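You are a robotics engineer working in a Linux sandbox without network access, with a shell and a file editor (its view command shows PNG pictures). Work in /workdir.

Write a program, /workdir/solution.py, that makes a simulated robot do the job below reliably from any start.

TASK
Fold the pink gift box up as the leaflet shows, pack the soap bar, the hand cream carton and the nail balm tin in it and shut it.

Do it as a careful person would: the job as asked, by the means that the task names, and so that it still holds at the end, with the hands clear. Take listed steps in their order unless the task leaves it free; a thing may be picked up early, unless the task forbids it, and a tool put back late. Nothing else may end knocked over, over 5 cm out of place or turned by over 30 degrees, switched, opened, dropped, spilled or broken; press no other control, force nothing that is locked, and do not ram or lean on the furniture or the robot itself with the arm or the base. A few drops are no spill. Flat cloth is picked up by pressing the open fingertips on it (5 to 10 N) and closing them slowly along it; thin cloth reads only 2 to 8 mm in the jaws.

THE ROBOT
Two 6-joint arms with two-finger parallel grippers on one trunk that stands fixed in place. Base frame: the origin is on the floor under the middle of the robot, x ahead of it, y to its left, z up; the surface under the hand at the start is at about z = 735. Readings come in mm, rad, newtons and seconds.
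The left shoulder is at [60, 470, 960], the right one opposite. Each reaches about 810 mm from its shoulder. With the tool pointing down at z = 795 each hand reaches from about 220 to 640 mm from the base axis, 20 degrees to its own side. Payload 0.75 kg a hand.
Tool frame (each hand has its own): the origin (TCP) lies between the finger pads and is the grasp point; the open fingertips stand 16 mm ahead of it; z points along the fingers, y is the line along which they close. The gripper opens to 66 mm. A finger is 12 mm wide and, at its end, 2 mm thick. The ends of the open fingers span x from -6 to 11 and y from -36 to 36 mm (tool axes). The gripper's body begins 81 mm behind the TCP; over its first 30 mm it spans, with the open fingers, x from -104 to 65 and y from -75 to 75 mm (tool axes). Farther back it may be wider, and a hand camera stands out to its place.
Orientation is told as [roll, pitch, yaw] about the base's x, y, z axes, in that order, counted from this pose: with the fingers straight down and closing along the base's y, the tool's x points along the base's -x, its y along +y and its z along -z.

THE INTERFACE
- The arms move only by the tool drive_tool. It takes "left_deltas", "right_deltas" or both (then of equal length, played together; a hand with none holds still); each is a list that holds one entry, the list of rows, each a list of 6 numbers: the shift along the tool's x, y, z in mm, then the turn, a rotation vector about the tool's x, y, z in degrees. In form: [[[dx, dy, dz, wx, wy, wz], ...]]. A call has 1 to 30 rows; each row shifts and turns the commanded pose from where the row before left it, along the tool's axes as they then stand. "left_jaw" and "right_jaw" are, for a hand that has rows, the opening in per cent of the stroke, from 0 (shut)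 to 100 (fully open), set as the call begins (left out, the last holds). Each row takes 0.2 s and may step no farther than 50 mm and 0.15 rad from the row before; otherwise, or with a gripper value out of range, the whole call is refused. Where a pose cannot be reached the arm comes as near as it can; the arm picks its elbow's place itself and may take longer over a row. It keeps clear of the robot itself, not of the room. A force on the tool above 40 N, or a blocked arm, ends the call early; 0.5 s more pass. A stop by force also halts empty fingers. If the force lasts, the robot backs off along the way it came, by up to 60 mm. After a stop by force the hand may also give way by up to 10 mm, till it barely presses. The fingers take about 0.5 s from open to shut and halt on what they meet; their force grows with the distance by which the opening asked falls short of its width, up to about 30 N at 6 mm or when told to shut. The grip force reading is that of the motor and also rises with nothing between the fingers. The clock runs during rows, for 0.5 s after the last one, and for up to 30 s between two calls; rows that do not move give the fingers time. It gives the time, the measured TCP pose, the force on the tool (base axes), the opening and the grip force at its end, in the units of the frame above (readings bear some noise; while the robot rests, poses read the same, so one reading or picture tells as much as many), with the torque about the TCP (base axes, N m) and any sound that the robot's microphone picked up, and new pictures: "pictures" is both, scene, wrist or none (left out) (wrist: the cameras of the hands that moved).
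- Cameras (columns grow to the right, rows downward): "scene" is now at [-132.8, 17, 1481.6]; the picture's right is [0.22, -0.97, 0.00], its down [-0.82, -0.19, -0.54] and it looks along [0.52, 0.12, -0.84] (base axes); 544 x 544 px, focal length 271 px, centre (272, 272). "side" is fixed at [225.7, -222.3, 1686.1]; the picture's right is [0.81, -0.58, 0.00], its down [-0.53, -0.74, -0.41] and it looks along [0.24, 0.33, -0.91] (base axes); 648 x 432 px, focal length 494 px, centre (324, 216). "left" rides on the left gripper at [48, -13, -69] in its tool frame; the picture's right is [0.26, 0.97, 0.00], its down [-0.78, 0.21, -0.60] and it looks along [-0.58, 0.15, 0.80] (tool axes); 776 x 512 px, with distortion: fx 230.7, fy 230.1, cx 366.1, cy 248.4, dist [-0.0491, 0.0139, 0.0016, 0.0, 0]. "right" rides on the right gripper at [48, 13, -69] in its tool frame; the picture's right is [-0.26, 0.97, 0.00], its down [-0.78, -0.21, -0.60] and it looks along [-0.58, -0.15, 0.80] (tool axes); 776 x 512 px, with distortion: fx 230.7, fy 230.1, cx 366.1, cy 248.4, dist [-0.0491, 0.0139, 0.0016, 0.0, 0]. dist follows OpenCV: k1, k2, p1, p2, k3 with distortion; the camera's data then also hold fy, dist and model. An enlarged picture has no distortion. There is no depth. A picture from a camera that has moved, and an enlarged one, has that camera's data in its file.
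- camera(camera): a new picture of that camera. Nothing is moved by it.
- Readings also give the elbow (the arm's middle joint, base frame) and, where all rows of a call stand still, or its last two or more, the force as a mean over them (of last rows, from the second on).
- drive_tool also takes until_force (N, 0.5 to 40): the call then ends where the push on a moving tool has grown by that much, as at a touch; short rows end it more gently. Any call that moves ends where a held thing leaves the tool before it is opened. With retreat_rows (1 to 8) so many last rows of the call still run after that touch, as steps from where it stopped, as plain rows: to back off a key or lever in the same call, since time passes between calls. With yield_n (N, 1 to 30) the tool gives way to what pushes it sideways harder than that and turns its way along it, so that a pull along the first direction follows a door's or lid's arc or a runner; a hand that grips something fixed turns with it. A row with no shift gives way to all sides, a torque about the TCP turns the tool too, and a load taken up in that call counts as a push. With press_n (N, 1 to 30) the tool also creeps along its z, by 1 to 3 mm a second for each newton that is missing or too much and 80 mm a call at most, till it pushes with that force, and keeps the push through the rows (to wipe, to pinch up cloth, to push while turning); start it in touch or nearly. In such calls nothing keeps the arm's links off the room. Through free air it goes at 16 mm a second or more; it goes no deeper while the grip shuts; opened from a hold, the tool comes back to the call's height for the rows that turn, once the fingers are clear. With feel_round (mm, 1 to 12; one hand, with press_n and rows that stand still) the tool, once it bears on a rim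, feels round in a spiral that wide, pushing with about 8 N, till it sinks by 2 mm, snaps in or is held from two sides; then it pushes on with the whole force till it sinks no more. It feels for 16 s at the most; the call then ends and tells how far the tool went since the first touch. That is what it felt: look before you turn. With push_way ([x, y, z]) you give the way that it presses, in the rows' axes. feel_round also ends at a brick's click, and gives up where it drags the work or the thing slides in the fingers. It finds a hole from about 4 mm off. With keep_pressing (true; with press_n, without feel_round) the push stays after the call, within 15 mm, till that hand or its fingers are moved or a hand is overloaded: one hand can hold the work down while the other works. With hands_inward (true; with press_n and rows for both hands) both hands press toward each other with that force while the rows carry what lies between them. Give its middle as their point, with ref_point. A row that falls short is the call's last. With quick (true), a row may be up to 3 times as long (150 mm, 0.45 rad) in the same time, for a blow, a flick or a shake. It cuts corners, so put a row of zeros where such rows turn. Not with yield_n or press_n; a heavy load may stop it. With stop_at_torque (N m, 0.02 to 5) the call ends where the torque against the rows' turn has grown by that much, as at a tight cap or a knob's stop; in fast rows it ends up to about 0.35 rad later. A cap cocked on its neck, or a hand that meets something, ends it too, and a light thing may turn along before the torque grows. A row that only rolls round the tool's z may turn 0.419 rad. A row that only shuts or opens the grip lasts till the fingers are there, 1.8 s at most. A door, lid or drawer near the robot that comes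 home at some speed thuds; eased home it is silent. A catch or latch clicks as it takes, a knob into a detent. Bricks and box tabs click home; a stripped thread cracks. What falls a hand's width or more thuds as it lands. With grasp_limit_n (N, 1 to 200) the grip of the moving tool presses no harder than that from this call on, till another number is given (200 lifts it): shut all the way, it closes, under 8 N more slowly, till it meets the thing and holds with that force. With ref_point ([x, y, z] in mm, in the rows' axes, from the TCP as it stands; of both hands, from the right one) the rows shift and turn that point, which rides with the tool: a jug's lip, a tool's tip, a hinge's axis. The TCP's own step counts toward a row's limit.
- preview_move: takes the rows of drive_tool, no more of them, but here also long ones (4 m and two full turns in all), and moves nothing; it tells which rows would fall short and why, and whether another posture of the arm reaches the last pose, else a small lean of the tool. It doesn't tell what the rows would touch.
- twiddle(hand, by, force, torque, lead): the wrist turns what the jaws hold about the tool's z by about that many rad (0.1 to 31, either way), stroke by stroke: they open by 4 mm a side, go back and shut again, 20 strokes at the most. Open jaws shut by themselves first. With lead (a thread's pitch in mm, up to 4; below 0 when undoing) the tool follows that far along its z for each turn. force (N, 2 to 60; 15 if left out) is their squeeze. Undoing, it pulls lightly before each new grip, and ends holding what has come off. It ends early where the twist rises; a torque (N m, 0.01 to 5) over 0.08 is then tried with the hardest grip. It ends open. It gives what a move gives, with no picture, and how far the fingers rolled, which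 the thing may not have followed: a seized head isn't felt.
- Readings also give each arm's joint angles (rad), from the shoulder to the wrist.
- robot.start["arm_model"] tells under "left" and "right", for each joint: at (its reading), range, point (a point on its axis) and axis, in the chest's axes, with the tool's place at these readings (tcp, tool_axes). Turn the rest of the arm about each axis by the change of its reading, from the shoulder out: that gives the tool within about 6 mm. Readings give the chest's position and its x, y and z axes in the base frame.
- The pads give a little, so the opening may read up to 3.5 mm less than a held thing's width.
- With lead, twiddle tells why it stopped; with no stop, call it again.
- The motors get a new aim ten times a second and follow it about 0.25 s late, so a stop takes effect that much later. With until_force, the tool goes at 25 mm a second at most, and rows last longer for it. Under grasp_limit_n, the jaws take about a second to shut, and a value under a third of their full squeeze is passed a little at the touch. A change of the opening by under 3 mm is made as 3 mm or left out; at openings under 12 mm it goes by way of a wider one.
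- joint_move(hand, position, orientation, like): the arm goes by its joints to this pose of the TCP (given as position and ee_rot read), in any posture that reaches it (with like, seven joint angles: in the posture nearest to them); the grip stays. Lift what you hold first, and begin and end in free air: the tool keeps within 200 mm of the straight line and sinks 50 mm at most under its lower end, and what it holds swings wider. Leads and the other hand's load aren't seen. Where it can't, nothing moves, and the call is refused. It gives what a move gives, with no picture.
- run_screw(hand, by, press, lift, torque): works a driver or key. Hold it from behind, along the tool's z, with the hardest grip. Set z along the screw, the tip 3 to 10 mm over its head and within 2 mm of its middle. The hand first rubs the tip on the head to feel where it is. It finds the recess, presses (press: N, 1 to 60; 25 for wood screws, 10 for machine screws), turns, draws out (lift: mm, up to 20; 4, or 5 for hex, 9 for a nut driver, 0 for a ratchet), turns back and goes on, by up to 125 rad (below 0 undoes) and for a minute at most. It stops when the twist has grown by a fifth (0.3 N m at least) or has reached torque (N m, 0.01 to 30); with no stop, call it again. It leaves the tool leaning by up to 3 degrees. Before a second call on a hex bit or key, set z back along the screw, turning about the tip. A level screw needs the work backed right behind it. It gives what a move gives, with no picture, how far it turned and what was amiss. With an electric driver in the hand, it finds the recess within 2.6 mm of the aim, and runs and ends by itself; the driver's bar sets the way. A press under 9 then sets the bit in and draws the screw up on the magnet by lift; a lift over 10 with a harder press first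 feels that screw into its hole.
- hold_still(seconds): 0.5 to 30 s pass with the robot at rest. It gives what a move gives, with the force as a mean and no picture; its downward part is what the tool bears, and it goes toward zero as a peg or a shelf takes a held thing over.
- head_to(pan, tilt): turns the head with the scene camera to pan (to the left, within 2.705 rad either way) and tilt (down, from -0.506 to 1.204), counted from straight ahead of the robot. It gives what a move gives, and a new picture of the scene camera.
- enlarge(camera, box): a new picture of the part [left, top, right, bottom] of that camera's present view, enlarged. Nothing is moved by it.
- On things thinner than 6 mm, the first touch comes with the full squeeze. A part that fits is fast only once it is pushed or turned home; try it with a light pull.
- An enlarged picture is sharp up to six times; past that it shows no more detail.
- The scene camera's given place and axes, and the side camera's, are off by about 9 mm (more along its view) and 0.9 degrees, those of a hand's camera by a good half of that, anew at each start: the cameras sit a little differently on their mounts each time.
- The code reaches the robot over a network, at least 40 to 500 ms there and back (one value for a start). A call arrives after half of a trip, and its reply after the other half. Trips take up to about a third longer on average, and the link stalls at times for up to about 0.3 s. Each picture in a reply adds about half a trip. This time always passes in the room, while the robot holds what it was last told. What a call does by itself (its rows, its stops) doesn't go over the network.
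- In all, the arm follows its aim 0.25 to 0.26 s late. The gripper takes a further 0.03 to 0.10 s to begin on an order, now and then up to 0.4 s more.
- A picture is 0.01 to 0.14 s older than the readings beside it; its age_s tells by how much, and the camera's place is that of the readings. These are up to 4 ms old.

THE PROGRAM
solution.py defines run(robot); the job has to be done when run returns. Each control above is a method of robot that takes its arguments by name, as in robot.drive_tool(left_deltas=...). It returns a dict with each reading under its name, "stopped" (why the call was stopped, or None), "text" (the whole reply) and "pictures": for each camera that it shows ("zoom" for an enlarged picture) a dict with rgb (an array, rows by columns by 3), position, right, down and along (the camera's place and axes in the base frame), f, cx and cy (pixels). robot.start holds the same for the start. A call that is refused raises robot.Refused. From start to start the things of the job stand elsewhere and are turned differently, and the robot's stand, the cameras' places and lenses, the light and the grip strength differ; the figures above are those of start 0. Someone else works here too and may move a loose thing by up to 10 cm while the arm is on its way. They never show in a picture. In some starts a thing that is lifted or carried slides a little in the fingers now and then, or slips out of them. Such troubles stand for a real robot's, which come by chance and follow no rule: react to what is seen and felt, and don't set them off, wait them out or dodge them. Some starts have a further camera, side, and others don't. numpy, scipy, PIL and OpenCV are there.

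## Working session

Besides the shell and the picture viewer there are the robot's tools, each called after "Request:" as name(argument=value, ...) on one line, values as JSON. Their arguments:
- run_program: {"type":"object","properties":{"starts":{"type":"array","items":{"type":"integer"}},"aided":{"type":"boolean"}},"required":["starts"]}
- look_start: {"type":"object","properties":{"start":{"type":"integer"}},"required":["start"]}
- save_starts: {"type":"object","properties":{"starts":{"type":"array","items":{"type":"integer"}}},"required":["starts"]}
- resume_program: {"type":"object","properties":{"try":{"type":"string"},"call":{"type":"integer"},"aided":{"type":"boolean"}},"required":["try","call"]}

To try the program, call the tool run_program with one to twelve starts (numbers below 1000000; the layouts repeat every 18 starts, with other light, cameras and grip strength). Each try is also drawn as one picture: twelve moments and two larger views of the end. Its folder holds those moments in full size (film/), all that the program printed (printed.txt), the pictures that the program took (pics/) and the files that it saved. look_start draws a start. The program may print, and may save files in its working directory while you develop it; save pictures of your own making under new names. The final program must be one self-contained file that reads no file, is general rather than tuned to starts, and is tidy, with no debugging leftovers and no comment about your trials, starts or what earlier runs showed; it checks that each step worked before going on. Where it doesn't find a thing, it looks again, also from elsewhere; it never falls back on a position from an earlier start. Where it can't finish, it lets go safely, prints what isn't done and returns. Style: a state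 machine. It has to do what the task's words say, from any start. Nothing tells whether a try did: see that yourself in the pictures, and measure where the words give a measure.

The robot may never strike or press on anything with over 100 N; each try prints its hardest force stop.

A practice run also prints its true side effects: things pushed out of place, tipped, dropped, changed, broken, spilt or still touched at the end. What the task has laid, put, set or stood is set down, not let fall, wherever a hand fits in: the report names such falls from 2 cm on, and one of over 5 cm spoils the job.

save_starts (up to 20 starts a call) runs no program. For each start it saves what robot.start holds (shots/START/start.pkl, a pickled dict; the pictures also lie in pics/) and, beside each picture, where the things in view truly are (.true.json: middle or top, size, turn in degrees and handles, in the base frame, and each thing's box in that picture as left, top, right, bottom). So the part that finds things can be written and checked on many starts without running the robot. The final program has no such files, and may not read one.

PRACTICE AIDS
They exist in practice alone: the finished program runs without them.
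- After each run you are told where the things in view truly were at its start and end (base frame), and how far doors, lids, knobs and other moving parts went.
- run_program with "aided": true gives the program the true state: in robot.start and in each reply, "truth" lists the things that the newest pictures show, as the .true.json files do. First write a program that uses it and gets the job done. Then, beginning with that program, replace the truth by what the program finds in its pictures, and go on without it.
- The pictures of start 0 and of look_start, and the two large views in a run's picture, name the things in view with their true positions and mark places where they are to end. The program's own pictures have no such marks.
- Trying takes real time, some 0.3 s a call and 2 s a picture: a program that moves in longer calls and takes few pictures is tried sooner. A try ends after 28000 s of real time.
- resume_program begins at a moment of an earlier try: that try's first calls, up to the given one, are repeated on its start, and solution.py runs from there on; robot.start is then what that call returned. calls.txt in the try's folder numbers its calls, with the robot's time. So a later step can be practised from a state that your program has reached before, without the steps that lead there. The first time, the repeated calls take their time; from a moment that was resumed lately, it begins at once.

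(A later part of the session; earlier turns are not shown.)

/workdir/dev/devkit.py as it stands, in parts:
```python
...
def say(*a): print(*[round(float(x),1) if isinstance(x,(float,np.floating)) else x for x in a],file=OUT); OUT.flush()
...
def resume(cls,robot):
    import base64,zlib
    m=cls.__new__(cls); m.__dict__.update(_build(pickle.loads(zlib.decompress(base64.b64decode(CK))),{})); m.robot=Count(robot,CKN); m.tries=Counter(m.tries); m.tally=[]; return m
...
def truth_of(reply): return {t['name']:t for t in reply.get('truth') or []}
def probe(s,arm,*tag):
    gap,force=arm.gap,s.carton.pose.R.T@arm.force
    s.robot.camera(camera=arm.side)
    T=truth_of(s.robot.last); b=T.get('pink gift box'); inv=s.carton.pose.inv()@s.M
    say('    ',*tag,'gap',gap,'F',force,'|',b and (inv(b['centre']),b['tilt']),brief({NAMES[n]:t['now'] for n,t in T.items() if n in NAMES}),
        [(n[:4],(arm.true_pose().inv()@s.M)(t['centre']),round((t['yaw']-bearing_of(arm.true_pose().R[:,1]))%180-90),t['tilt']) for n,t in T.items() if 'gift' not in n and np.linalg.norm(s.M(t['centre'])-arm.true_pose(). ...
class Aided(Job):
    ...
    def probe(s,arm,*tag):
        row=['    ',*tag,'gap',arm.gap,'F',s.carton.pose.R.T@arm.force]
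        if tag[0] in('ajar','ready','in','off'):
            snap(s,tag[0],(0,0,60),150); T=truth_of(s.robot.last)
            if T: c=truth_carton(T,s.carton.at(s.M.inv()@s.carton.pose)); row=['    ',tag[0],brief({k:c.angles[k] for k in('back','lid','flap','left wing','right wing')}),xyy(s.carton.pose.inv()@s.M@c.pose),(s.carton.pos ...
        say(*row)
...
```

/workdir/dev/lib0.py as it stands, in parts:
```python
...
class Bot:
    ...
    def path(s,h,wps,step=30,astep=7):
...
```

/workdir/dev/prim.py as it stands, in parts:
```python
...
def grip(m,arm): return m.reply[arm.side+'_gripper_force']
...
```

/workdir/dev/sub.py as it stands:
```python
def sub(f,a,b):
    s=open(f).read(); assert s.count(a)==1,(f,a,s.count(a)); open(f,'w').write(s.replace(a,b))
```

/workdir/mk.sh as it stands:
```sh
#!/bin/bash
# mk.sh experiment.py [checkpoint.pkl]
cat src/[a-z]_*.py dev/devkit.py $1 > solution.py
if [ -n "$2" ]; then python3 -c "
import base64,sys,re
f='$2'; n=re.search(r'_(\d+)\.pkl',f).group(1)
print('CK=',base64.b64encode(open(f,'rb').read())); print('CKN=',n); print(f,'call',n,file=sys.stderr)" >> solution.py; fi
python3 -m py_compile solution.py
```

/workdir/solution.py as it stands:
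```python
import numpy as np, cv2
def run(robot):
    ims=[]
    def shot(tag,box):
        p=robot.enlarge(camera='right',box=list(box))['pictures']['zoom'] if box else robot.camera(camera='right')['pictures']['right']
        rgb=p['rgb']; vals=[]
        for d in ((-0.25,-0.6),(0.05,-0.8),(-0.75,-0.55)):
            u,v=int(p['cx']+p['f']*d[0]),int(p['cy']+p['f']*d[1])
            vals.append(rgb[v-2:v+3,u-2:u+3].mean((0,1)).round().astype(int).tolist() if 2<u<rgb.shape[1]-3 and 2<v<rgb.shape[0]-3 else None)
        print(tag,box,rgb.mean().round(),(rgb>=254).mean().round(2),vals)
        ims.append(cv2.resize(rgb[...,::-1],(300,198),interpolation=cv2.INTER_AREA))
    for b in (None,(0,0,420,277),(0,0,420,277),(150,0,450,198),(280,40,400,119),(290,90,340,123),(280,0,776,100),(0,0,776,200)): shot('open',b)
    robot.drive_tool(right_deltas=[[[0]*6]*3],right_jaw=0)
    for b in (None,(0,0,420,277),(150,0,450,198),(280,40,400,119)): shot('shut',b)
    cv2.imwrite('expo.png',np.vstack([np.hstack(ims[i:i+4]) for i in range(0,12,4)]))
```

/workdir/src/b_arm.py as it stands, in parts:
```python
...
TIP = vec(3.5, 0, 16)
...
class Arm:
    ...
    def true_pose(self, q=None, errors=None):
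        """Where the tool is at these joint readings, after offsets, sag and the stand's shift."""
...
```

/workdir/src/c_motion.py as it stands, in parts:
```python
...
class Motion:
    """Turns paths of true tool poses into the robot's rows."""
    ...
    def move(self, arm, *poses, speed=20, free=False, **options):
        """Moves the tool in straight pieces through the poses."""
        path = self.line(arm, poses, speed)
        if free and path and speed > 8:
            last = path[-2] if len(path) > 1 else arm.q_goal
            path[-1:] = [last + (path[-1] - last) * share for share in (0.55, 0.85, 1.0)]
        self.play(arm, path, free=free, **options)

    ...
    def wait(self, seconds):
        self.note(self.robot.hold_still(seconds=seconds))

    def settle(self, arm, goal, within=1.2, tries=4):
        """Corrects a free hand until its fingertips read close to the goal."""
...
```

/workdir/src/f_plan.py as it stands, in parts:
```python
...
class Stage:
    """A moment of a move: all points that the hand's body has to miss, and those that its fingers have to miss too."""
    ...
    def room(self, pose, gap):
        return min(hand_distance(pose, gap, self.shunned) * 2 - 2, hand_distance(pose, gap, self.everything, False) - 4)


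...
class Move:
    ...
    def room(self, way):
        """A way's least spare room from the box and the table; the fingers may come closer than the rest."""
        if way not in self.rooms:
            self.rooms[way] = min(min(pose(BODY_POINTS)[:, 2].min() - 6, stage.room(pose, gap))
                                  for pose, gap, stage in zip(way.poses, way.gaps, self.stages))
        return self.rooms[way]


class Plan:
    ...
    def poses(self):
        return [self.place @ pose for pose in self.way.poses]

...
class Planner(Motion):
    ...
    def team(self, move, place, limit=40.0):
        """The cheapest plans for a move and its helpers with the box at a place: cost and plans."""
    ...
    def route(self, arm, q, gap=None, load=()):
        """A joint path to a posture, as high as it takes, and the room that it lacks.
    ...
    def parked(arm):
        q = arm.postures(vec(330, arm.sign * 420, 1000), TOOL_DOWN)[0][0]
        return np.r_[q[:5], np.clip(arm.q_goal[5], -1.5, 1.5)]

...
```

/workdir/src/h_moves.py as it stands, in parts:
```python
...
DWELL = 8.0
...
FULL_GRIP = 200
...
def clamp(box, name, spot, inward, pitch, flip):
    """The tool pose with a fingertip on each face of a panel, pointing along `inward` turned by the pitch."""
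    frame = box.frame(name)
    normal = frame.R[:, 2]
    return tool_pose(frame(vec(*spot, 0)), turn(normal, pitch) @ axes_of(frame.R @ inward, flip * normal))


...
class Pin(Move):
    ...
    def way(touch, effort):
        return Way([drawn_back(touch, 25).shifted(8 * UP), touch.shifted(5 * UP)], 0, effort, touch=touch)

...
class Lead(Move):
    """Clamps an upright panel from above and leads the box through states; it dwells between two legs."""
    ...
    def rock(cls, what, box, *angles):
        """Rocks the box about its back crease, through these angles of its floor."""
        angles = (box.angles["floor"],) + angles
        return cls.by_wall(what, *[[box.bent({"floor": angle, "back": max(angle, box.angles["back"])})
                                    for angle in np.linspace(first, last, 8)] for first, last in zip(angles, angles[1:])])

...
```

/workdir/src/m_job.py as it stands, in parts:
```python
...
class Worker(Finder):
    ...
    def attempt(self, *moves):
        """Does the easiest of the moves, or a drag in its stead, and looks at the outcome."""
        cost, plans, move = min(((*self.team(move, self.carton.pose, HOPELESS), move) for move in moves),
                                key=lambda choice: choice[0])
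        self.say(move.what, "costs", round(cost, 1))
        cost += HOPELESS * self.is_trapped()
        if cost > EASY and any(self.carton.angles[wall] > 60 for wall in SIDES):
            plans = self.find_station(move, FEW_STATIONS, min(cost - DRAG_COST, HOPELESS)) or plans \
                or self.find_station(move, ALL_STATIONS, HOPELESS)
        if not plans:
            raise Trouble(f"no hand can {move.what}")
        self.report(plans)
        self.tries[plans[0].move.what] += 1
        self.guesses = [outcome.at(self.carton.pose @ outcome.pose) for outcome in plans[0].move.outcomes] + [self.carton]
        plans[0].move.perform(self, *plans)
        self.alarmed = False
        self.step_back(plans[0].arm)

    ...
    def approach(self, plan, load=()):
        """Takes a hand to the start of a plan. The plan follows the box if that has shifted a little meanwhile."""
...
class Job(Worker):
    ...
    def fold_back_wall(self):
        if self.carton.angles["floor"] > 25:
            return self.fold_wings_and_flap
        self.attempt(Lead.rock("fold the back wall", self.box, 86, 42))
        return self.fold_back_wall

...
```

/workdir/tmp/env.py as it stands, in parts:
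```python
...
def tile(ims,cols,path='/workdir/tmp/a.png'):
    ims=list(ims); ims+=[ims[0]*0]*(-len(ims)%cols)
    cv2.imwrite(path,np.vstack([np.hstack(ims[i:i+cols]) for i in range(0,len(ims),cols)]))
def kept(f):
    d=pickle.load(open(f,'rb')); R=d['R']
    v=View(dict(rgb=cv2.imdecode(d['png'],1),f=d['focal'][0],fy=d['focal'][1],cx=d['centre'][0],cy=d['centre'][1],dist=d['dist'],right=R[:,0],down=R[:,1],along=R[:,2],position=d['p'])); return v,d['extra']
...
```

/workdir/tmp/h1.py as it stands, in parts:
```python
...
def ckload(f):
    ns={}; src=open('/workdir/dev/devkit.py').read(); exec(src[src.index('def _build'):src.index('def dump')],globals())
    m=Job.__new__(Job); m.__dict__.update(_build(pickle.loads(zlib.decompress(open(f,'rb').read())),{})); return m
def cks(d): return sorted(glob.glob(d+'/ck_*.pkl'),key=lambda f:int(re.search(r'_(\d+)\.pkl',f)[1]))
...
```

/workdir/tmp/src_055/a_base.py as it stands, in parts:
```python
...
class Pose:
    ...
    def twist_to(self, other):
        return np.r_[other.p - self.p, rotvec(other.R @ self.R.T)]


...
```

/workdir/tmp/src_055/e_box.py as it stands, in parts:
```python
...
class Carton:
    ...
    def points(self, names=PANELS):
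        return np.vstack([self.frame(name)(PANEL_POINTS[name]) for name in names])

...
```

```bash
cd /workdir && tail -32 runs/066_start47/out.txt | cut -c1-220; grep -A6 "fold the back wall" runs/066_start{41,50,53,58,62,63,55}/out.txt | grep -E "back wall (left|right)|top|moved" | cut -c14-200; ls runs/066_start47 | grep -E "_04[4-9]|_05"
```

```text
     pinched gap 6.2 F [-0.6  2.2  0.8]
SOUND 435 click, click
  -> moved [ 0.3 -1.4  0.1] 0.84 fro=90 rim=90 inn=90 rig=90 | err [1.6 0.1 0.2] 
fold the back wall costs 4.4
   443 t=983 cpu=93 fold the back wall left 4.4 {} [ 86 -15  37] [-0.  0.]
clamped 0.9
     top gap 0.9 F [-1.2 -0.5  1.5]
  -> moved [-0.1 -0.9 -0.3] 0.85 bac=36 | err [0.8 1.  0. ] 
fold the back wall costs 4.5
   456 t=1027 cpu=95 fold the back wall left 4.5 {} [ 86 -15  37] [-0.  0.]
clamped 0.9
     top gap 0.9 F [-2.4 -1.2  2. ]
  -> moved [ 1.5 -1.2 -0.3] 0.86  | err [0.9 0.4 0. ] 
fold the back wall costs 4.7
Traceback (most recent call last):
  File "solution.py", line 2495, in run
    try: drive(j,j.survey)
         ~~~~~^^^^^^^^^^^^
  File "solution.py", line 2476, in drive
    state,trouble=state(),None
                  ~~~~~^^
  File "solution.py", line 2285, in fold_back_wall
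    self.attempt(Lead.rock("fold the back wall", self.box, 86, 42))
    ~~~~~~~~~~~~^^^^^^^^^^^^^^^^^^^^^^^^^^^^^^^^^^^^^^^^^^^^^^^^^^^
  File "solution.py", line 2130, in attempt
    self.report(plans)
    ~~~~~~~~~~~^^^^^^^
  File "solution.py", line 2409, in report
    if s.tally.count(s.what)>(12 if 'move the box'==s.what else 4 if isinstance(plans[0].move,Fold) else 2): raise RuntimeError('too many tries')
                                                                                                             ^^^^^^^^^^^^^^^^^^^^^^^^^^^^^^^^^^^^
RuntimeError: too many tries

t41/out.txt-  -> moved [1.9 1.  0.5] 0.78  | err [ 0.4  1.1 -0. ] 
t41/out.txt:   436 t=1073 cpu=72 fold the back wall left 2.1 {} [-86   0  37] [0.  0.5]
t41/out.txt-     top gap 0.8 F [-3.9 -3.   2.1]
t41/out.txt-  -> moved [ 3.4 -3.9  0.1] 0.92 flo=43 bac=43 | err [ 0.2  0.3 -0.2] lbe=-5
t50/out.txt:   407 t=903 cpu=69 fold the back wall right 2.8 {} [86  0 37] [-0.   0.5]
t50/out.txt-     top gap 1.0 F [ 4.7 -2.2  1.8]
t50/out.txt-  -> moved [-2.  -3.1 -0. ] 0.91 flo=40 bac=40 | err [-1.   1.2 -0. ] rbe=-5
t53/out.txt:   501 t=1173 cpu=91 fold the back wall left 4.7 {} [ 86 -15  37] [-0.  0.]
t53/out.txt-     top gap 1.2 F [-1.1  0.5  2.8]
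t53/out.txt-  -> moved [1.2 1.3 0.1] 0.77 flo=38 bac=38 | err [1.7 0.4 0. ] 
t58/out.txt-  -> moved [-0.2 -2.5  0. ] 0.81  | err [0.8 1.  0.1] lbe=-4
t58/out.txt:   558 t=1175 cpu=96 fold the back wall left 1.5 {} [-86 -15  37] [0. 0.]
t58/out.txt-     top gap 0.9 F [-1.1 -1.2  1.5]
t58/out.txt-  -> moved [ 0.4 -1.5  0. ] 0.91 flo=39 bac=39 | err [ 1.   0.6 -0. ] lbe=-6
t62/out.txt:   476 t=1031 cpu=115 fold the back wall left 3.1 {} [ 86 -15  37] [-0.  0.]
t62/out.txt-     top gap 0.8 F [-2.5  0.   1.6]
t62/out.txt-  -> moved [ 1.9 -1.4  0.2] 0.77 flo=36 bac=36 | err [2.6 0.8 0.2] 
t63/out.txt:   426 t=960 cpu=71 fold the back wall left 1.6 {} [-86 -15  37] [0. 0.]
t63/out.txt-     top gap 0.9 F [-3.5 -1.1  2.5]
t63/out.txt-  -> moved [-0.3  1.1 -0.1] 0.93 flo=40 bac=40 | err [ 0.5  0.5 -0.3] lbe=-4
t55/out.txt-  -> moved [0.  4.3 0.7] 0.76  | err [1.3 1.1 0.3] 
t55/out.txt:   455 t=1124 cpu=84 fold the back wall left 2.0 {} [-86   0  37] [0.  0.5]
t55/out.txt-     top gap 0.7 F [-1.9 -2.   1. ]
t55/out.txt-  -> moved [-1.3 -4.4 -0. ] 0.91 flo=40 bac=40 lbe=83 | err [ 0.   0.4 -0.2] lbe=-4
hover_0446.pkl
hover_0458.pkl
look_0442.pkl
look_0455.pkl
look_0467.pkl
```

```bash
cd /workdir && cat > tmp/x4.py <<'EOF'
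from h1 import *
ims=[]
for f in ('066_start47/look_0442','066_start47/look_0455','066_start47/look_0467'):
    v,e=kept(f'/workdir/runs/{f}.pkl'); ims.append(cv2.resize(v.rgb[90:450,90:450,::-1],(400,400))); print({k[14:]:t.get('now',t.get('tilt')) for k,t in e['T'].items() if 'pink' in k},e['box'][0])
tile(ims,3)
EOF
cd tmp && python3 x4.py; cd ..; grep -h "flo=" runs/0[56]*/out.txt | grep -o "flo=[0-9]* bac=[0-9]*" | sort | uniq -c | tr '\n' ';'; grep -l "fold the back wall left\|fold the back wall right" runs/0[456]*/out.txt | xargs grep -c "fold the back wall [lr]" | grep -v ":1"
```

```text
{'': 0, 'inside': None, 'lid flap': 0.3, 'left lid wing': 0.1, 'lid': 0.0, 'right lid wing': 0.2, 'back wall': -0.0, 'left back ear': 87.7, 'right back ear': 87.7, 'left side': 90.0} [314.7  43.7 -10.5]
{'': 0, 'inside': None, 'lid flap': 0.6, 'left lid wing': 0.1, 'lid': -0.7, 'right lid wing': 0.3, 'back wall': 36.9, 'left back ear': 87.1, 'right back ear': 87.1, 'left side': 90.0} [314.1  42.3 -10.6]
{'': 0, 'inside': None, 'lid flap': 0.6, 'left lid wing': 0.1, 'lid': -0.5, 'right lid wing': 0.3, 'back wall': 36.5, 'left back ear': 87.1, 'right back ear': 87.1, 'left side': 90.0} [314.3  41.2 -10.8]
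      2 flo=35 bac=35;      2 flo=36 bac=36;      1 flo=37 bac=37;      8 flo=38 bac=38;      5 flo=39 bac=39;     13 flo=40 bac=40;      1 flo=41 bac=41;      6 flo=42 bac=42;      1 flo=43 bac=43;runs/050_start25/out.txt:2
runs/066_start47/out.txt:2
runs/066_start61/out.txt:2
```

View /workdir/tmp/a.png

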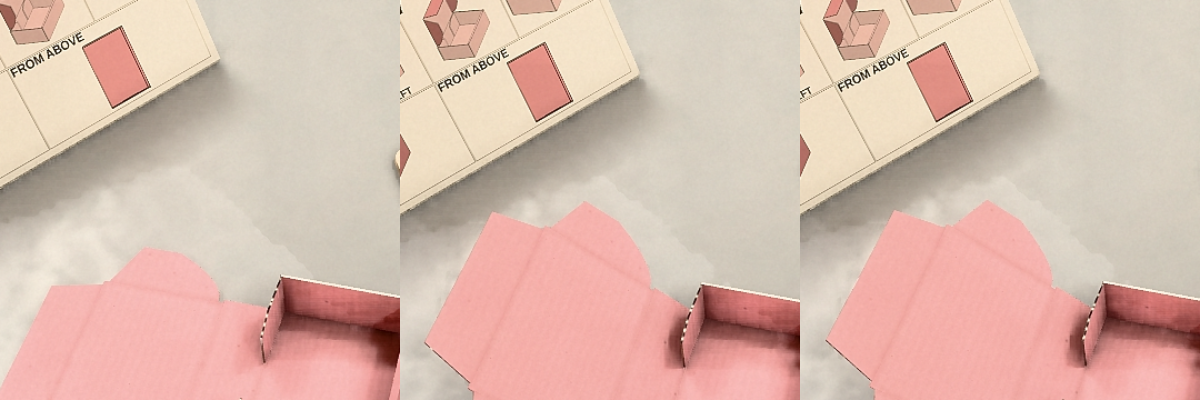

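```bash
cd /workdir && grep -A5 "fold the back wall [lr]" runs/050_start25/out.txt runs/066_start61/out.txt | cut -c24-200; sed -n 443,456p runs/066_start47/calls.txt | tr '\n' ';'; cat src/c_motion.py; grep -n "def park" -A32 src/f_plan.py
```

```text
t:   379 t=895 cpu=99 fold the back wall left 4.8 {} [ 86 -15  37] [-0.  0.]
t-clamped 0.8
t-     top gap 0.8 F [-2.  -0.5  1.8] | (array([-0., 52., 64.]), 87) fro=90 rim=89 inn=90 bac=84 lid=3 lfe=90 lbe=89 rig=89 rfe=90 rbe=89 []
t-  -> moved [ 1.  -2.   0.6] 0.69 bac=38 | err [ 0.8  1.4 -0.1] 
t-fold the back wall costs 5.0
t:   392 t=938 cpu=102 fold the back wall left 5.0 {} [ 86 -15  37] [-0.  0.]
t-clamped 0.8
t-     top gap 0.8 F [-2.8 -0.4  1.6] | (array([ 2.2, 50.7, 64. ]), 87) fro=90 rim=89 inn=90 bac=84 lid=4 lfe=90 lbe=89 rig=89 rfe=90 rbe=89 []
t-  -> moved [ 0.4 -3.5 -0. ] 0.81 flo=39 | err [ 0.8  1.  -0.1] 
t-fold the right wing costs 4.0
t-   405 t=978 cpu=104 fold the right wing left 4.0 {'along': 0, 'pitch': 0, 'flip': 1} [101 185   2] [-0.  0.]

t:   433 t=1022 cpu=92 fold the back wall left 4.7 {} [ 86 -15  37] [-0.  0.]
t-clamped 1.1
t-     top gap 1.1 F [-1.3  1.   0.5]
t-  -> moved [-2.2 -0.9  0. ] 0.82 bac=36 | err [ 0.5  0.4 -0.2] 
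t-fold the back wall costs 4.6
t:   445 t=1065 cpu=95 fold the back wall left 4.6 {} [ 86 -15  37] [-0.  0.]
t-clamped 1.1
t-     top gap 1.1 F [-1.9  0.7  2.5]
t-  -> moved [ 1.  -4.9  0. ] 0.81 flo=38 | err [0.9 1.  0. ] 
t-fold the right wing costs 4.1
t-   457 t=1106 cpu=97 fold the right wing left 4.1 {'along': 0, 'pitch': 0, 'flip': 1} [101 185   4] [0. 0.]
443 987.9 s enlarge;444 995.3 s drive_tool;445 997.4 s drive_tool;446 997.5 s enlarge;447 999.9 s drive_tool;448 1001.1 s drive_tool;449 1007.6 s drive_tool;450 1016.3 s hold_still;451 1020.0 s drive_tool;452 1021.3 s drive_tool;453 1023.0 s drive_tool;454 1027.5 s drive_tool;455 1027.7 s enlarge;456 1029.1 s enlarge;

# ---------------------------------------------------------------- motion

JOINT_PACE = vec(1.6, 1.6, 1.3, 0.8, 0.8, 0.8)


def tool_pose(point, R, at=TIP):
    """The tool pose that puts the tool's point `at` on `point`."""
    return Pose(np.asarray(point, float) - R @ at, R)


class Motion:
    """Turns paths of true tool poses into the robot's rows."""

    def __init__(self, robot):
        self.robot = robot
        self.arms = {side: Arm(side, robot.start) for side in SIDES}
        self.clicks = 0

    def other(self, arm):
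        return self.arms["right" if arm.side == "left" else "left"]

    def note(self, reply):
        self.clicks += str(reply.get("heard", "")).count("click")
        for arm in self.arms.values():
            arm.read(reply)
        return reply

    def line(self, arm, poses, speed, q=None):
        """Joint readings along straight pieces through the poses, `speed` mm a row at the fingertips."""
        q = arm.q_goal if q is None else q
        here, path = arm.true_pose(q), []
        for goal in poses:
            start, end, w = here(TIP), goal(TIP), rotvec(goal.R @ here.R.T)
            count = int(max(1, np.ceil(np.linalg.norm(end - start) / speed), np.ceil(np.linalg.norm(w) * 200 / max(speed, 10))))
            for share in np.arange(1, count + 1) / count:
                q, miss = arm.solve(tool_pose(start + (end - start) * share, rot(w * share) @ here.R), q)
                if miss > 3:
                    raise Trouble(f"the {arm.side} hand can't reach {np.round(end)}")
                path.append(q)
            here = goal
        return path

    def play(self, arm, path, push=None, jaw=None, rest=1, free=False, **options):
        """Runs a joint path; `push` is a force in N, or one for each row. A free move teaches how the arm droops."""
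        pushes = np.atleast_2d(arm.push if push is None else push)
        count = max(len(path), len(pushes)) + rest
        path = list(path) + [path[-1] if len(path) else arm.q_goal] * (count - len(path))
        aims = arm.aims(path, np.vstack([pushes, np.repeat(pushes[-1:], count - len(pushes), 0)]))
        if jaw is not None:
            options[arm.side + "_jaw"] = float(np.clip(100 * jaw / FULL_GAP, 0, 100))
        idle = self.other(arm)
        while aims:
            idle_aim, (rows, marks) = idle.aim, self.rows(arm, aims)
            reply = self.drive(arm, rows, **options)
            halt = reply["stopped"] or ("out of reach" in reply["text"] and "a pose was out of reach")
            if halt and (arm.laden or "left the tool" not in halt):
                arm.come_to_rest()
                raise Trouble(f"the {arm.side} hand was stopped: {halt}")
            if halt:
                row = re.search(r"row (\d+)", halt)
                marks = [0] + marks[:int(row.group(1)) - 1] if row else marks
                self.drive(idle, self.rows(idle, [idle_aim])[0])
            aims = aims[marks[-1]:]
        if free and not arm.push.any():
            arm.learn_droop(0.5)

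    def drive(self, arm, rows, **options):
        """One call of the robot. A stop makes the next rows of both arms count from their readings."""
        reply = self.note(self.robot.drive_tool(**{arm.side + "_deltas": [rows]}, **options))
        if reply["stopped"]:
            for each in self.arms.values():
                each.aim = each.reading
        return reply

    @staticmethod
    def rows(arm, aims):
        """One call's rows toward the aims, and how many aims are reached after each row."""
        rows, marks, done = [], [], 0
        while len(rows) < 30 and done < len(aims):
            step, back = arm.aim.twist_to(aims[done]), arm.aim.R.T
            parts = 1 + int(max(np.linalg.norm(step[:3]) / 48, np.linalg.norm(step[3:]) / 0.145))
            rows.append((np.r_[back @ step[:3], np.degrees(back @ step[3:])] / parts).tolist())
            arm.aim = arm.aim.nudged(step / parts)
            done += parts == 1
            marks.append(done)
        return rows, marks

    def move(self, arm, *poses, speed=20, free=False, **options):
        """Moves the tool in straight pieces through the poses."""
        path = self.line(arm, poses, speed)
        if free and path and speed > 8:
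            last = path[-2] if len(path) > 1 else arm.q_goal
            path[-1:] = [last + (path[-1] - last) * share for share in (0.55, 0.85, 1.0)]
        self.play(arm, path, free=free, **options)

    def press(self, arm, force):
        self.play(arm, [], np.linspace(arm.push, -force * UP, 3))

    def wait(self, seconds):
        self.note(self.robot.hold_still(seconds=seconds))

    def settle(self, arm, goal, within=1.2, tries=4):
        """Corrects a free hand until its fingertips read close to the goal."""
        q = arm.solve(goal, arm.q)[0]
        for _ in range(tries):
            if np.linalg.norm(arm.true_pose()(TIP) - goal(TIP)) < within:
                break
            arm.q_goal = arm.q.copy()
            self.play(arm, [(q + arm.q) / 2, q], free=True)
269:    def parked(arm):
270-        q = arm.postures(vec(330, arm.sign * 420, 1000), TOOL_DOWN)[0][0]
271-        return np.r_[q[:5], np.clip(arm.q_goal[5], -1.5, 1.5)]
272-
273:    def park(self, *arms):
274-        """Takes hands out of the way and out of the pictures, first the one that has the freer way."""
275-        busy = [arm for arm in arms if np.abs(self.parked(arm) - arm.q_goal)[:3].max() > 0.1]
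276-        if len(busy) > 1 and self.route(busy[0], self.parked(busy[0]))[1] > self.route(busy[1], self.parked(busy[1]))[1]:
277-            busy.reverse()
278-        for arm in busy:
279-            self.travel(arm, self.parked(arm))
280-            if np.linalg.norm(arm.reading.twist_to(arm.aim)[3:]) > 0.035:  # a free hand never lags this far behind its command
281-                arm.aim, arm.droop = arm.reading, np.zeros(6)
```

```bash
cd /workdir && sed -n 95,281p src/f_plan.py
```

```text
    def __init__(self, poses, gaps, effort=0.0, **details):
        self.poses, self.gaps, self.effort = poses, np.broadcast_to(gaps, len(poses)), effort
        self.__dict__.update(details)


class Move:
    """Something for a hand to do. Helpers are moves of the other hand, each with the stages it goes along with."""

    def __init__(self, what, ways, stages, helpers=(), sides=SIDES):
        self.what, self.ways, self.stages, self.helpers, self.sides = what, ways, stages, helpers, sides
        self.p = np.array([[pose.p for pose in way.poses] for way in ways])
        self.R = np.array([[pose.R for pose in way.poses] for way in ways])
        self.gaps, self.efforts = np.array([way.gaps for way in ways]), np.array([way.effort for way in ways])
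        self.swept = swept([stage.everything for stage in stages])
        self.meets, self.rooms, self.in_sight = (), {}, True

    def room(self, way):
        """A way's least spare room from the box and the table; the fingers may come closer than the rest."""
        if way not in self.rooms:
            self.rooms[way] = min(min(pose(BODY_POINTS)[:, 2].min() - 6, stage.room(pose, gap))
                                  for pose, gap, stage in zip(way.poses, way.gaps, self.stages))
        return self.rooms[way]


class Plan:
    """A way of a move, taken by one arm with the box at a given place."""

    def __init__(self, arm, move, way, place, path, elbows, cost):
        self.arm, self.move, self.way, self.place, self.path, self.elbows, self.cost = arm, move, way, place, path, elbows, cost
        self.tightness = None

    @property
    def poses(self):
        return [self.place @ pose for pose in self.way.poses]

    @cached_property
    def bulk(self):
        poses = self.poses
        return balls(np.array([pose.p for pose in poses]), np.array([pose.R for pose in poses]), self.way.gaps, self.elbows)


class Planner(Motion):
    """Picks postures that reach well and keep clear, and travels between them."""

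    def __init__(self, robot):
        super().__init__(robot)
        self.carton = None
        self.fixtures = {"platform": PLATFORM}

    @property
    def box(self):
        """The carton in its own frame."""
        return self.carton.at(Pose())

    def free(self, points, apart_from=()):
        """How far points are from all that stands about besides the box."""
        return min(fixture.distance(points) for name, fixture in self.fixtures.items() if name not in apart_from)

    def clearance(self, pose, gap, bulk, box_points, meets=()):
        """The hand's and the forearm's spare room from what stands about, and the forearm's from the box."""
        forearm = bulk[-7:]
        return min(self.free(pose(hand_points(round(gap))), meets) - 4, self.free(forearm) - FOREARM + 5,
                   cdist(forearm, box_points).min(initial=2 * FAR) - FOREARM)

    def bulk(self, arm, q=None, gap=None):
        q = arm.q if q is None else q
        pose = arm.true_pose(q)
        return balls(pose.p, pose.R, arm.gap if gap is None else gap, arm.frames(q)[1][2])

    @staticmethod
    def reach(move, place, arm):
        """For each way: its cost with that of stretching and of a straight wrist, its joint path and the elbow's."""
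        q, span, elbows = arm.postures(place(move.p), place.R @ move.R)
        q = np.unwrap(q, axis=2)
        spare = (np.minimum(q - arm.limits[:, 0], arm.limits[:, 1] - q) * vec(1, 3, 1, 1, 1, 1)).min((2, 3))
        bend = np.abs(q[..., 4]).min(2)
        twist = np.abs(np.diff(q[..., 3], axis=2)).sum(2)
        cost = (np.maximum(0, span.max(1) - 540) / 25) ** 2 + (np.maximum(0, 0.65 - bend) / 0.2) ** 2 + 0.6 * twist \
            + 0.25 * np.abs(q[..., 3]).max(2) ** 2 + 0.5 * (q[..., 0, 4] < 0) + np.maximum(0, 0.4 - spare) * 4
        cost[(spare < 0.1) | (bend < 0.22) | (span.max(1) > 592)] = np.inf
        return cost.min(0) + move.efforts, q[cost.argmin(0), np.arange(len(move.ways))], elbows

    def rank(self, move, place, arm):
        """An arm's plans for a move, cheapest first."""
        costs, paths, elbows = self.reach(move, place, arm)
        return [Plan(arm, move, move.ways[i], place, paths[i], elbows[i], costs[i])
                for i in np.argsort(costs)[:np.isfinite(costs).sum()] if move.rooms.get(move.ways[i], 0) >= 0]

    def tightness(self, plan):
        """What it costs that a plan passes close to things; no price will do if it meets one."""
        if plan.tightness is None:
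            room = plan.move.room(plan.way)
            for i, stage in enumerate(plan.move.stages):
                if room >= 0:
                    pose, box_points = plan.place @ plan.way.poses[i], plan.place(stage.everything[::8])
                    room = min(room, self.clearance(pose, plan.way.gaps[i], plan.bulk[i], box_points, plan.move.meets))
            plan.tightness = np.inf if room < 0 else (max(0, 14 - room) / 7) ** 2
        return plan.tightness

    def best(self, plans, beside, limit=np.inf):
        """The cheapest of ranked plans that keeps clear of everything, the other arm's bulk included: cost and plan."""
        best = None
        for plan in plans:
            if plan.cost >= limit:
                break
            room = apart(plan.bulk, beside) if plan.tightness != np.inf else 0
            cost = plan.cost + (np.inf if room < 8 else (max(0, 40 - room) / 16) ** 2)
            if cost < limit and cost + self.tightness(plan) < limit:
                limit, best = cost + plan.tightness, plan
        return limit if best else np.inf, best

    def team(self, move, place, limit=40.0):
        """The cheapest plans for a move and its helpers with the box at a place: cost and plans."""
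        squeeze = (max(0, 8 - self.free(place(move.swept))) / 2.5) ** 2
        best = []
        for arm in (self.arms[side] for side in move.sides):
            helps = None
            works = (work for work in self.rank(move, place, arm)
                     if squeeze + work.cost < limit and squeeze + work.cost + self.tightness(work) < limit)
            for work in islice(works, 16):
                helps = helps or [self.rank(helper, place, self.other(arm)) for helper, _ in move.helpers]
                cost, plans = squeeze + work.cost + work.tightness, [work]
                for ranked, (_, stages) in zip(helps, move.helpers):
                    extra, plan = self.best(ranked, work.bulk[stages], (limit - cost) / 0.6)
                    cost, plans = cost + 0.6 * extra, plans + [plan]
                if cost < limit:
                    limit, best = cost, plans
        return limit if best else np.inf, best

    def route(self, arm, q, gap=None, load=()):
        """A joint path to a posture, as high as it takes, and the room that it lacks.

        `load` has a held thing's points in the tool frame."""
        stage = Stage(self.carton.points() if self.carton else np.empty((0, 3)))
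        other, widest = self.bulk(self.other(arm)), max(arm.gap, gap or 0)

        def room(q):
            pose, bulk = arm.true_pose(q), self.bulk(arm, q, widest)
            rooms = [self.clearance(pose, widest, bulk, stage.everything[::6]), stage.room(pose, widest),
                     apart(bulk, other) - 5, pose(hand_points(round(widest)))[:, 2].min() - TABLE - 8]
            if len(load):
                rooms += [cdist(pose(load), stage.everything).min() - 8, self.free(pose(load)) - 5]
            return min(rooms)

        def raised(q, height):
            return q - vec(0, height / max(300, np.linalg.norm(arm.frames(q)[0].p - arm.pivots[1])), 0, 0, 0, 0)
        start, best = arm.q_goal, (-np.inf, None)
        wanted = min(25, room(start) - 1, room(q) - 1)
        for first, last in ((0, 0), (40, 40), (0, 90), (90, 0), (90, 90), (160, 60), (60, 160), (160, 160), (250, 250)):
            corners = [start, raised(start, first), raised(q, last), q]
            path = np.vstack([np.linspace(a, b, 2 + int(np.abs((b - a) * JOINT_PACE).max() / 0.06))[1:]
                              for a, b in zip(corners, corners[1:]) if (a != b).any()] + [q])
            best = max(best, (min(map(room, path)), path), key=lambda way: way[0])
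            if best[0] >= wanted:
                break
        return best[1], max(0, min(wanted, 0) - best[0])

    def travel(self, arm, q, gap=None, load=()):
        path, lack = self.route(arm, q, gap, load)
        if lack > 3:
            raise Trouble(f"the {arm.side} hand finds no free way")
        self.glide(arm, path, gap)

    def glide(self, arm, path, gap=None):
        """Follows a joint path, starting and ending gently."""
        path = np.vstack([arm.q_goal, path])
        way = np.r_[0, np.cumsum(np.abs(np.diff(path, axis=0) * JOINT_PACE).max(1) + 1e-9)]
        count = int(way[-1] / 0.085) + 3
        marks = way[-1] * (0.5 - 0.5 * np.cos(np.pi * np.arange(1, count + 1) / count))
        rows = np.stack([np.interp(marks, way, joint) for joint in path.T], 1)
        self.play(arm, rows, np.zeros(3), gap, free=True)

    @staticmethod
    def parked(arm):
        q = arm.postures(vec(330, arm.sign * 420, 1000), TOOL_DOWN)[0][0]
        return np.r_[q[:5], np.clip(arm.q_goal[5], -1.5, 1.5)]

    def park(self, *arms):
        """Takes hands out of the way and out of the pictures, first the one that has the freer way."""
        busy = [arm for arm in arms if np.abs(self.parked(arm) - arm.q_goal)[:3].max() > 0.1]
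        if len(busy) > 1 and self.route(busy[0], self.parked(busy[0]))[1] > self.route(busy[1], self.parked(busy[1]))[1]:
            busy.reverse()
        for arm in busy:
            self.travel(arm, self.parked(arm))
            if np.linalg.norm(arm.reading.twist_to(arm.aim)[3:]) > 0.035:  # a free hand never lags this far behind its command
                arm.aim, arm.droop = arm.reading, np.zeros(6)
```

```bash
cd /workdir && cat > tmp/x5.py <<'EOF'
from h1 import *
Motion.say=lambda *a:None
for s in (47,61,53,62,41):
    f=[f for f in cks(f'/workdir/runs/066_start{s}') if 'back_wall' in f][0]; j=ckload(f)
    m=Lead.rock("x",j.box,86,42); c,(p,)=j.team(m,j.carton.pose); arm=p.arm; arm.q_goal=arm.q=p.path[-1]; arm.gap=16
    new=m.outcomes[0].at(j.carton.pose); st=Stage(new.points()); row=[]
    for c in (j.carton,new):
        j.carton=c; path,lack=j.route(arm,j.parked(arm)); row+=[round(min(st.room(arm.true_pose(q),16) for q in path),1)]
    print(s,arm.side,p.way.grip[:2],*row)
EOF
cd tmp && python3 x5.py
```

```text
47 left ('right', (122, -15)) 56.0 56.0
61 left ('right', (122, -15)) 56.0 56.0
53 left ('right', (122, -15)) 56.0 56.0
62 left ('right', (122, -15)) 56.0 56.0
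41 left ('left', (-122, 15)) 36.2 36.2
```

```bash
cd /workdir && python3 - <<'EOF'
import sys; sys.path.insert(0,'dev')
from sub import sub
sub('src/m_job.py','''        self.alarmed = False
        self.step_back''','''        self.carton, self.alarmed = self.guesses[0], False
        self.step_back''')
EOF
cat > dev/e7.py <<'EOF'
def run(robot):
    j=resume(Aided,robot)
    def perform(self, job, plan, pin=None):
        arm = plan.arm
        def P(tag,state):
            probe(job,arm,tag,(plan.place.inv()@arm.true_pose()).twist_to(clamp(state,*plan.way.grip))*[1,1,1,57,57,57])
        job.approach(plan)
        job.move(arm, plan.poses[1], speed=10, free=True)
        job.move(arm, jaw=0, rest=2, grasp_limit_n=FULL_GRIP); P('clamp',self.legs[0][0])
        for leg in self.legs:
            job.move(arm, *[plan.place @ clamp(state, *plan.way.grip) for state in leg[1:]], speed=self.speed)
            if leg is not self.legs[-1]: job.wait(DWELL)
            P('leg',leg[-1])
        job.move(arm, jaw=16); P('open',leg[-1])
        job.move(arm, plan.poses[-1], speed=12); P('back',leg[-1])
    Lead.perform=perform
    try: j.fold_back_wall()
    except Exception: say(traceback.format_exc()[-900:])
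EOF
./mk.sh dev/e7.py runs/066_start47/ck_fold_back_wall_443.pkl
```

```text
runs/066_start47/ck_fold_back_wall_443.pkl call 443
```

Request:
resume_program(try="066_start47", call=443, aided=true)

```text
start 47: the program ran to its end; ended at 1030 s after 18 calls; force stops 0; side effects: none; picture: runs/068_start47/film.png
truly, at the start (base frame, mm): pink gift box middle [337.0, 142.0, 736.0], turned -26.0 degrees; soap bar middle [591.0, -142.0, 749.0], turned 114.0 degrees; pink gift box inside top [338.0, 144.0, 737.0], turned -26.0 degrees; hand cream carton middle [521.0, -73.0, 749.0], turned -164.0 degrees; nail balm tin middle [506.0, -171.0, 748.0], turned 108.0 degrees; pink gift box left side middle [236.0, 191.0, 736.0], turned to -0.0 degrees (shut 90.0, open 0.0); pink gift box back wall middle [374.0, 220.0, 736.0], turned to -0.0 degrees (shut 90.0, open 0.0); pink gift box front wall middle [300.0, 65.0, 736.0], turned to -0.0 degrees (shut 90.0, open 0.0); pink gift box left back ear middle [274.0, 268.0, 736.0], turned to 0.0 degrees (shut 90.0, open 0.0); pink gift box left front ear middle [199.0, 113.0, 736.0], turned to -0.0 degrees (shut 90.0, open 0.0); pink gift box wall top middle [287.0, 40.0, 736.0], turned to -0.0 degrees (shut 90.0, open 0.0); pink gift box right side middle [438.0, 94.0, 736.0], turned to -0.0 degrees (shut 90.0, open 0.0); pink gift box inner wall middle [275.0, 15.0, 736.0], turned to -0.0 degrees (shut 90.0, open 0.0); pink gift box lid middle [410.0, 293.0, 736.0], turned to -0.0 degrees (shut 90.0, open 0.0); pink gift box right back ear middle [475.0, 170.0, 736.0], turned to 0.0 degrees (shut 90.0, open 0.0); pink gift box right front ear middle [400.0, 16.0, 736.0], turned to -0.0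 degrees (shut 90.0, open 0.0)
truly, at the end (base frame, mm): pink gift box middle [319.0, 43.0, 736.0], turned -10.0 degrees; soap bar middle [591.0, -142.0, 749.0], turned 114.0 degrees; pink gift box inside top [319.0, 44.0, 737.0], turned -10.0 degrees; hand cream carton middle [521.0, -73.0, 749.0], turned -164.0 degrees; nail balm tin middle [506.0, -171.0, 748.0], turned 108.0 degrees; pink gift box lid flap middle [356.0, 248.0, 847.0], turned to 0.8 degrees (shut 90.0, open 0.0); pink gift box left lid wing middle [245.0, 208.0, 803.0], turned to 0.1 degrees (shut 90.0, open 0.0); pink gift box lid middle [345.0, 187.0, 801.0], turned to -0.5 degrees (shut 90.0, open 0.0); pink gift box right lid wing middle [445.0, 171.0, 803.0], turned to 0.4 degrees (shut 90.0, open 0.0); gift box leaflet middle [655.0, 396.0, 868.0], turned -45.0 degrees; pink gift box back wall middle [333.0, 122.0, 752.0], turned to 37.1 degrees (shut 90.0, open 0.0); pink gift box left back ear middle [272.0, 111.0, 762.0], turned to 87.1 degrees (shut 90.0, open 0.0); pink gift box right back ear middle [386.0, 90.0, 762.0], turned to 87.1 degrees (shut 90.0, open 0.0); gift goods tray middle [537.0, -122.0, 739.0], turned 108.0 degrees; pink gift box left side middle [234.0, 58.0, 762.0], turned to 90.0 degrees (shut 90.0, open 0.0)
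truly, parts that move: pink gift box left side turns from 90 (shut) to 0 (open) degrees: -0 at the start, -0 to 150.3 on the way, 90 at the end; pink gift box back wall turns from 90 (shut) to 0 (open) degrees: -0 at the start, -1.4 to 81.2 on the way, 37.1 at the end; pink gift box front wall turns from 90 (shut) to 0 (open) degrees: -0 at the start, -3.7 to 90.5 on the way, 89.5 at the end; pink gift box left back ear turns from 90 (shut) to 0 (open) degrees: 0 at the start, -28.6 to 147.8 on the way, 87.1 at the end; pink gift box left front ear turns from 90 (shut) to 0 (open) degrees: -0 at the start, -28.7 to 148 on the way, 89.6 at the end; pink gift box wall top turns from 90 (shut) to 0 (open) degrees: -0 at the start, -0.2 to 101.5 on the way, 88.9 at the end; pink gift box right side turns from 90 (shut) to 0 (open) degrees: -0 at the start, -0 to 148.1 on the way, 90 at the end; pink gift box inner wall turns from 90 (shut) to 0 (open) degrees: -0 at the start, -0 to 95.2 on the way, 90.3 at the end
```

```bash
cd /workdir; cat runs/068_start47/out.txt | cut -c1-220
```

```text
fold the back wall costs 4.4
   443 t=0 cpu=1 fold the back wall left 4.4 {} [ 86 -15  37] [-0.  0.]
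     clamp [ 1.9 -0.3  5.3 -0.6 -0.7  0.3] gap 0.9 F [ 3.1 -2.3  5.5] | (array([-2.9, -0.3,  2. ]), 0) fro=90 rim=89 inn=90 lef=90 lfe=90 lbe=88 rig=90 rfe=90 rbe=88 []
     leg [-1.2  2.5 -4.7  0.6  0.1  0.1] gap 0.9 F [-2.   0.9  2.5] | (array([ 1. , 57.3, 66. ]), 87) fro=90 rim=89 inn=90 bac=81 lid=6 lfe=90 lbe=89 rig=90 rfe=90 rbe=89 []
     leg [-1.1  1.6 -4.3  0.4  0.2  0.1] gap 0.9 F [ 1.  -0.7 -2.4] | (array([ 0.6, 14.5, 49. ]), 43) fro=90 rim=89 inn=90 bac=40 lef=90 lfe=90 lbe=87 rig=90 rfe=90 rbe=87 []
     open [-1.5  1.2 -4.2  0.1  0.2  0. ] gap 15.9 F [ 0.1 -1.7 -1.8] | (array([ 1.3, -0.6,  1. ]), 0) fro=90 rim=89 inn=90 bac=37 lfe=90 lbe=87 rig=90 rfe=90 rbe=87 []
     back [ -0.8 -27.5 -34.7   0.5  -0.    0.2] gap 15.9 F [ 2.9 -1.5 -2.6] | (array([ 1.3, -0.6,  1. ]), 0) fro=90 rim=89 inn=90 bac=37 lbe=87 rig=90 rfe=90 rbe=87 []
  -> moved [ 1.1  0.1 -0.3] 0.82 bac=36 | err [ 0.9  0.7 -0. ] 
```

```bash
cd /workdir && sed -n '/def aims/,$p' src/b_arm.py | head -40; python3 - <<'EOF'
import sys; sys.path.insert(0,'dev')
from sub import sub
sub('src/h_moves.py','''        job.move(arm, plan.poses[1], speed=10, free=True)
        job.move(arm, jaw=0, rest=2, grasp_limit_n=FULL_GRIP)
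        job.say("clamped", arm.gap)
        for leg in self.legs:
            job.move(arm, *[plan.place @ clamp(state, *plan.way.grip) for state in leg[1:]], speed=self.speed)
''','''        job.move(arm, plan.poses[1], speed=10, free=True)
        job.settle(arm, plan.poses[1], 2, 3)
        job.move(arm, jaw=0, rest=2, grasp_limit_n=FULL_GRIP)
        job.probe(arm, "clamped")
        for leg in self.legs:
            poses = [plan.place @ clamp(state, *plan.way.grip) for state in leg[1:]]
            job.move(arm, *poses, speed=self.speed)
            if not pin:
                job.settle(arm, poses[-1], 2, 3)
            job.probe(arm, "leg")
''')
sub('src/h_moves.py','''                job.wait(DWELL)
                job.probe(arm, "top")
''','''                job.wait(DWELL)
''')
sub('dev/devkit.py',"""    def probe(s,arm,*tag):
        row=""","""    def probe(s,arm,*tag):
        if tag[0] in('clamped','leg'): return
        row=""")
EOF
cat > dev/e7.py <<'EOF'
def run(robot):
    j=resume(Aided,robot)
    Aided.probe=lambda s,arm,*t:probe(s,arm,*t,s.robot.n,arm.true_pose()(TIP)-arm.true_pose(arm.q_goal)(TIP))
    try: j.fold_back_wall()
    except Exception: say(traceback.format_exc()[-900:])
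EOF
./mk.sh dev/e7.py runs/066_start47/ck_fold_back_wall_443.pkl
```

```text
    def aims(self, path, pushes):
        """Poses to command, which lead the path by the friction lag and press with the given forces."""
        aims = []
        for q, push in zip(path, pushes):
            moving = np.abs(q - self.q_goal) > 0.0008
            self.heading = np.where(moving, np.sign(q - self.q_goal), self.heading)
            self.q_goal = np.where(moving, q, self.q_goal)
            pose, J = self.jacobian(q)
            lag = FRICTION_LAG * vec(1, 0.034 * np.linalg.norm((pose(WRIST) - self.pivots[1])[:2]) / 13, 1, 1, 1, 1)
            if push[2] < -9 and self.heading[1] * J[2, 1] > 0:
                push = push - SHOULDER_FRICTION * UP
            torque = J[:3].T @ push + J[3:].T @ cross(pose.R @ TIP, push)
            aims.append(self.frames(q + self.heading * lag + torque / STIFFNESS)[0].nudged(self.droop))
        self.q_goal, self.push = np.array(path[-1]), np.array(pushes[-1], float)
        return aims

    def learn_droop(self, gain):
        """After a free move: takes up a share of what the tool still misses."""
        miss = self.frames(self.q)[0].twist_to(self.frames(self.q_goal)[0])
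        if np.linalg.norm(miss[:3]) < 20:
            self.droop += gain * miss * vec(1, 1, 1, 0.5, 0.5, 0.5)runs/066_start47/ck_fold_back_wall_443.pkl call 443
```

Request:
resume_program(try="066_start47", call=443, aided=true)

```text
start 47: the program ran to its end; ended at 1034 s after 20 calls; force stops 0; side effects: none; picture: runs/069_start47/film.png
truly, at the start (base frame, mm): pink gift box middle [337.0, 142.0, 736.0], turned -26.0 degrees; soap bar middle [591.0, -142.0, 749.0], turned 114.0 degrees; pink gift box inside top [338.0, 144.0, 737.0], turned -26.0 degrees; hand cream carton middle [521.0, -73.0, 749.0], turned -164.0 degrees; nail balm tin middle [506.0, -171.0, 748.0], turned 108.0 degrees; pink gift box left side middle [236.0, 191.0, 736.0], turned to -0.0 degrees (shut 90.0, open 0.0); pink gift box back wall middle [374.0, 220.0, 736.0], turned to -0.0 degrees (shut 90.0, open 0.0); pink gift box front wall middle [300.0, 65.0, 736.0], turned to -0.0 degrees (shut 90.0, open 0.0); pink gift box left back ear middle [274.0, 268.0, 736.0], turned to 0.0 degrees (shut 90.0, open 0.0); pink gift box left front ear middle [199.0, 113.0, 736.0], turned to -0.0 degrees (shut 90.0, open 0.0); pink gift box wall top middle [287.0, 40.0, 736.0], turned to -0.0 degrees (shut 90.0, open 0.0); pink gift box right side middle [438.0, 94.0, 736.0], turned to -0.0 degrees (shut 90.0, open 0.0); pink gift box inner wall middle [275.0, 15.0, 736.0], turned to -0.0 degrees (shut 90.0, open 0.0); pink gift box lid middle [410.0, 293.0, 736.0], turned to -0.0 degrees (shut 90.0, open 0.0); pink gift box right back ear middle [475.0, 170.0, 736.0], turned to 0.0 degrees (shut 90.0, open 0.0); pink gift box right front ear middle [400.0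, 16.0, 736.0], turned to -0.0 degrees (shut 90.0, open 0.0)
truly, at the end (base frame, mm): pink gift box middle [320.0, 56.0, 774.0], turned -10.0 degrees; soap bar middle [591.0, -142.0, 749.0], turned 114.0 degrees; pink gift box inside top [320.0, 57.0, 774.0], turned -10.0 degrees; hand cream carton middle [521.0, -73.0, 749.0], turned -164.0 degrees; nail balm tin middle [506.0, -171.0, 748.0], turned 108.0 degrees; pink gift box lid flap middle [360.0, 284.0, 736.0], turned to 0.3 degrees (shut 90.0, open 0.0); pink gift box left lid wing middle [247.0, 228.0, 736.0], turned to 0.1 degrees (shut 90.0, open 0.0); pink gift box lid middle [347.0, 207.0, 736.0], turned to -0.0 degrees (shut 90.0, open 0.0); gift box leaflet middle [655.0, 396.0, 868.0], turned -45.0 degrees; pink gift box right lid wing middle [448.0, 193.0, 736.0], turned to 0.2 degrees (shut 90.0, open 0.0); pink gift box left back ear middle [274.0, 126.0, 756.0], turned to 87.1 degrees (shut 90.0, open 0.0); pink gift box back wall middle [333.0, 126.0, 736.0], turned to 40.2 degrees (shut 90.0, open 0.0); pink gift box right back ear middle [388.0, 106.0, 756.0], turned to 87.1 degrees (shut 90.0, open 0.0); pink gift box left side middle [238.0, 87.0, 794.0], turned to 90.0 degrees (shut 90.0, open 0.0); pink gift box wall top middle [318.0, 46.0, 851.0], turned to 88.9 degrees (shut 90.0, open 0.0); pink gift box right side middle [408.0, 58.0, 794.0], turned to 90.0 degrees (shut 90.0, open 0.0)
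truly, parts that move: pink gift box left side turns from 90 (shut) to 0 (open) degrees: -0 at the start, -0 to 90 on the way, 90 at the end; pink gift box back wall turns from 90 (shut) to 0 (open) degrees: -0 at the start, -0 to 85.2 on the way, 40.2 at the end; pink gift box front wall turns from 90 (shut) to 0 (open) degrees: -0 at the start, -0 to 89.5 on the way, 89.5 at the end; pink gift box left back ear turns from 90 (shut) to 0 (open) degrees: 0 at the start, 0 to 89.4 on the way, 87.1 at the end; pink gift box left front ear turns from 90 (shut) to 0 (open) degrees: -0 at the start, -0 to -0 on the way, -0 at the end; pink gift box wall top turns from 90 (shut) to 0 (open) degrees: -0 at the start, -0 to 88.9 on the way, 88.9 at the end; pink gift box right side turns from 90 (shut) to 0 (open) degrees: -0 at the start, -0 to 90 on the way, 90 at the end; pink gift box inner wall turns from 90 (shut) to 0 (open) degrees: -0 at the start, -0 to 90.3 on the way, 90.3 at the end
```

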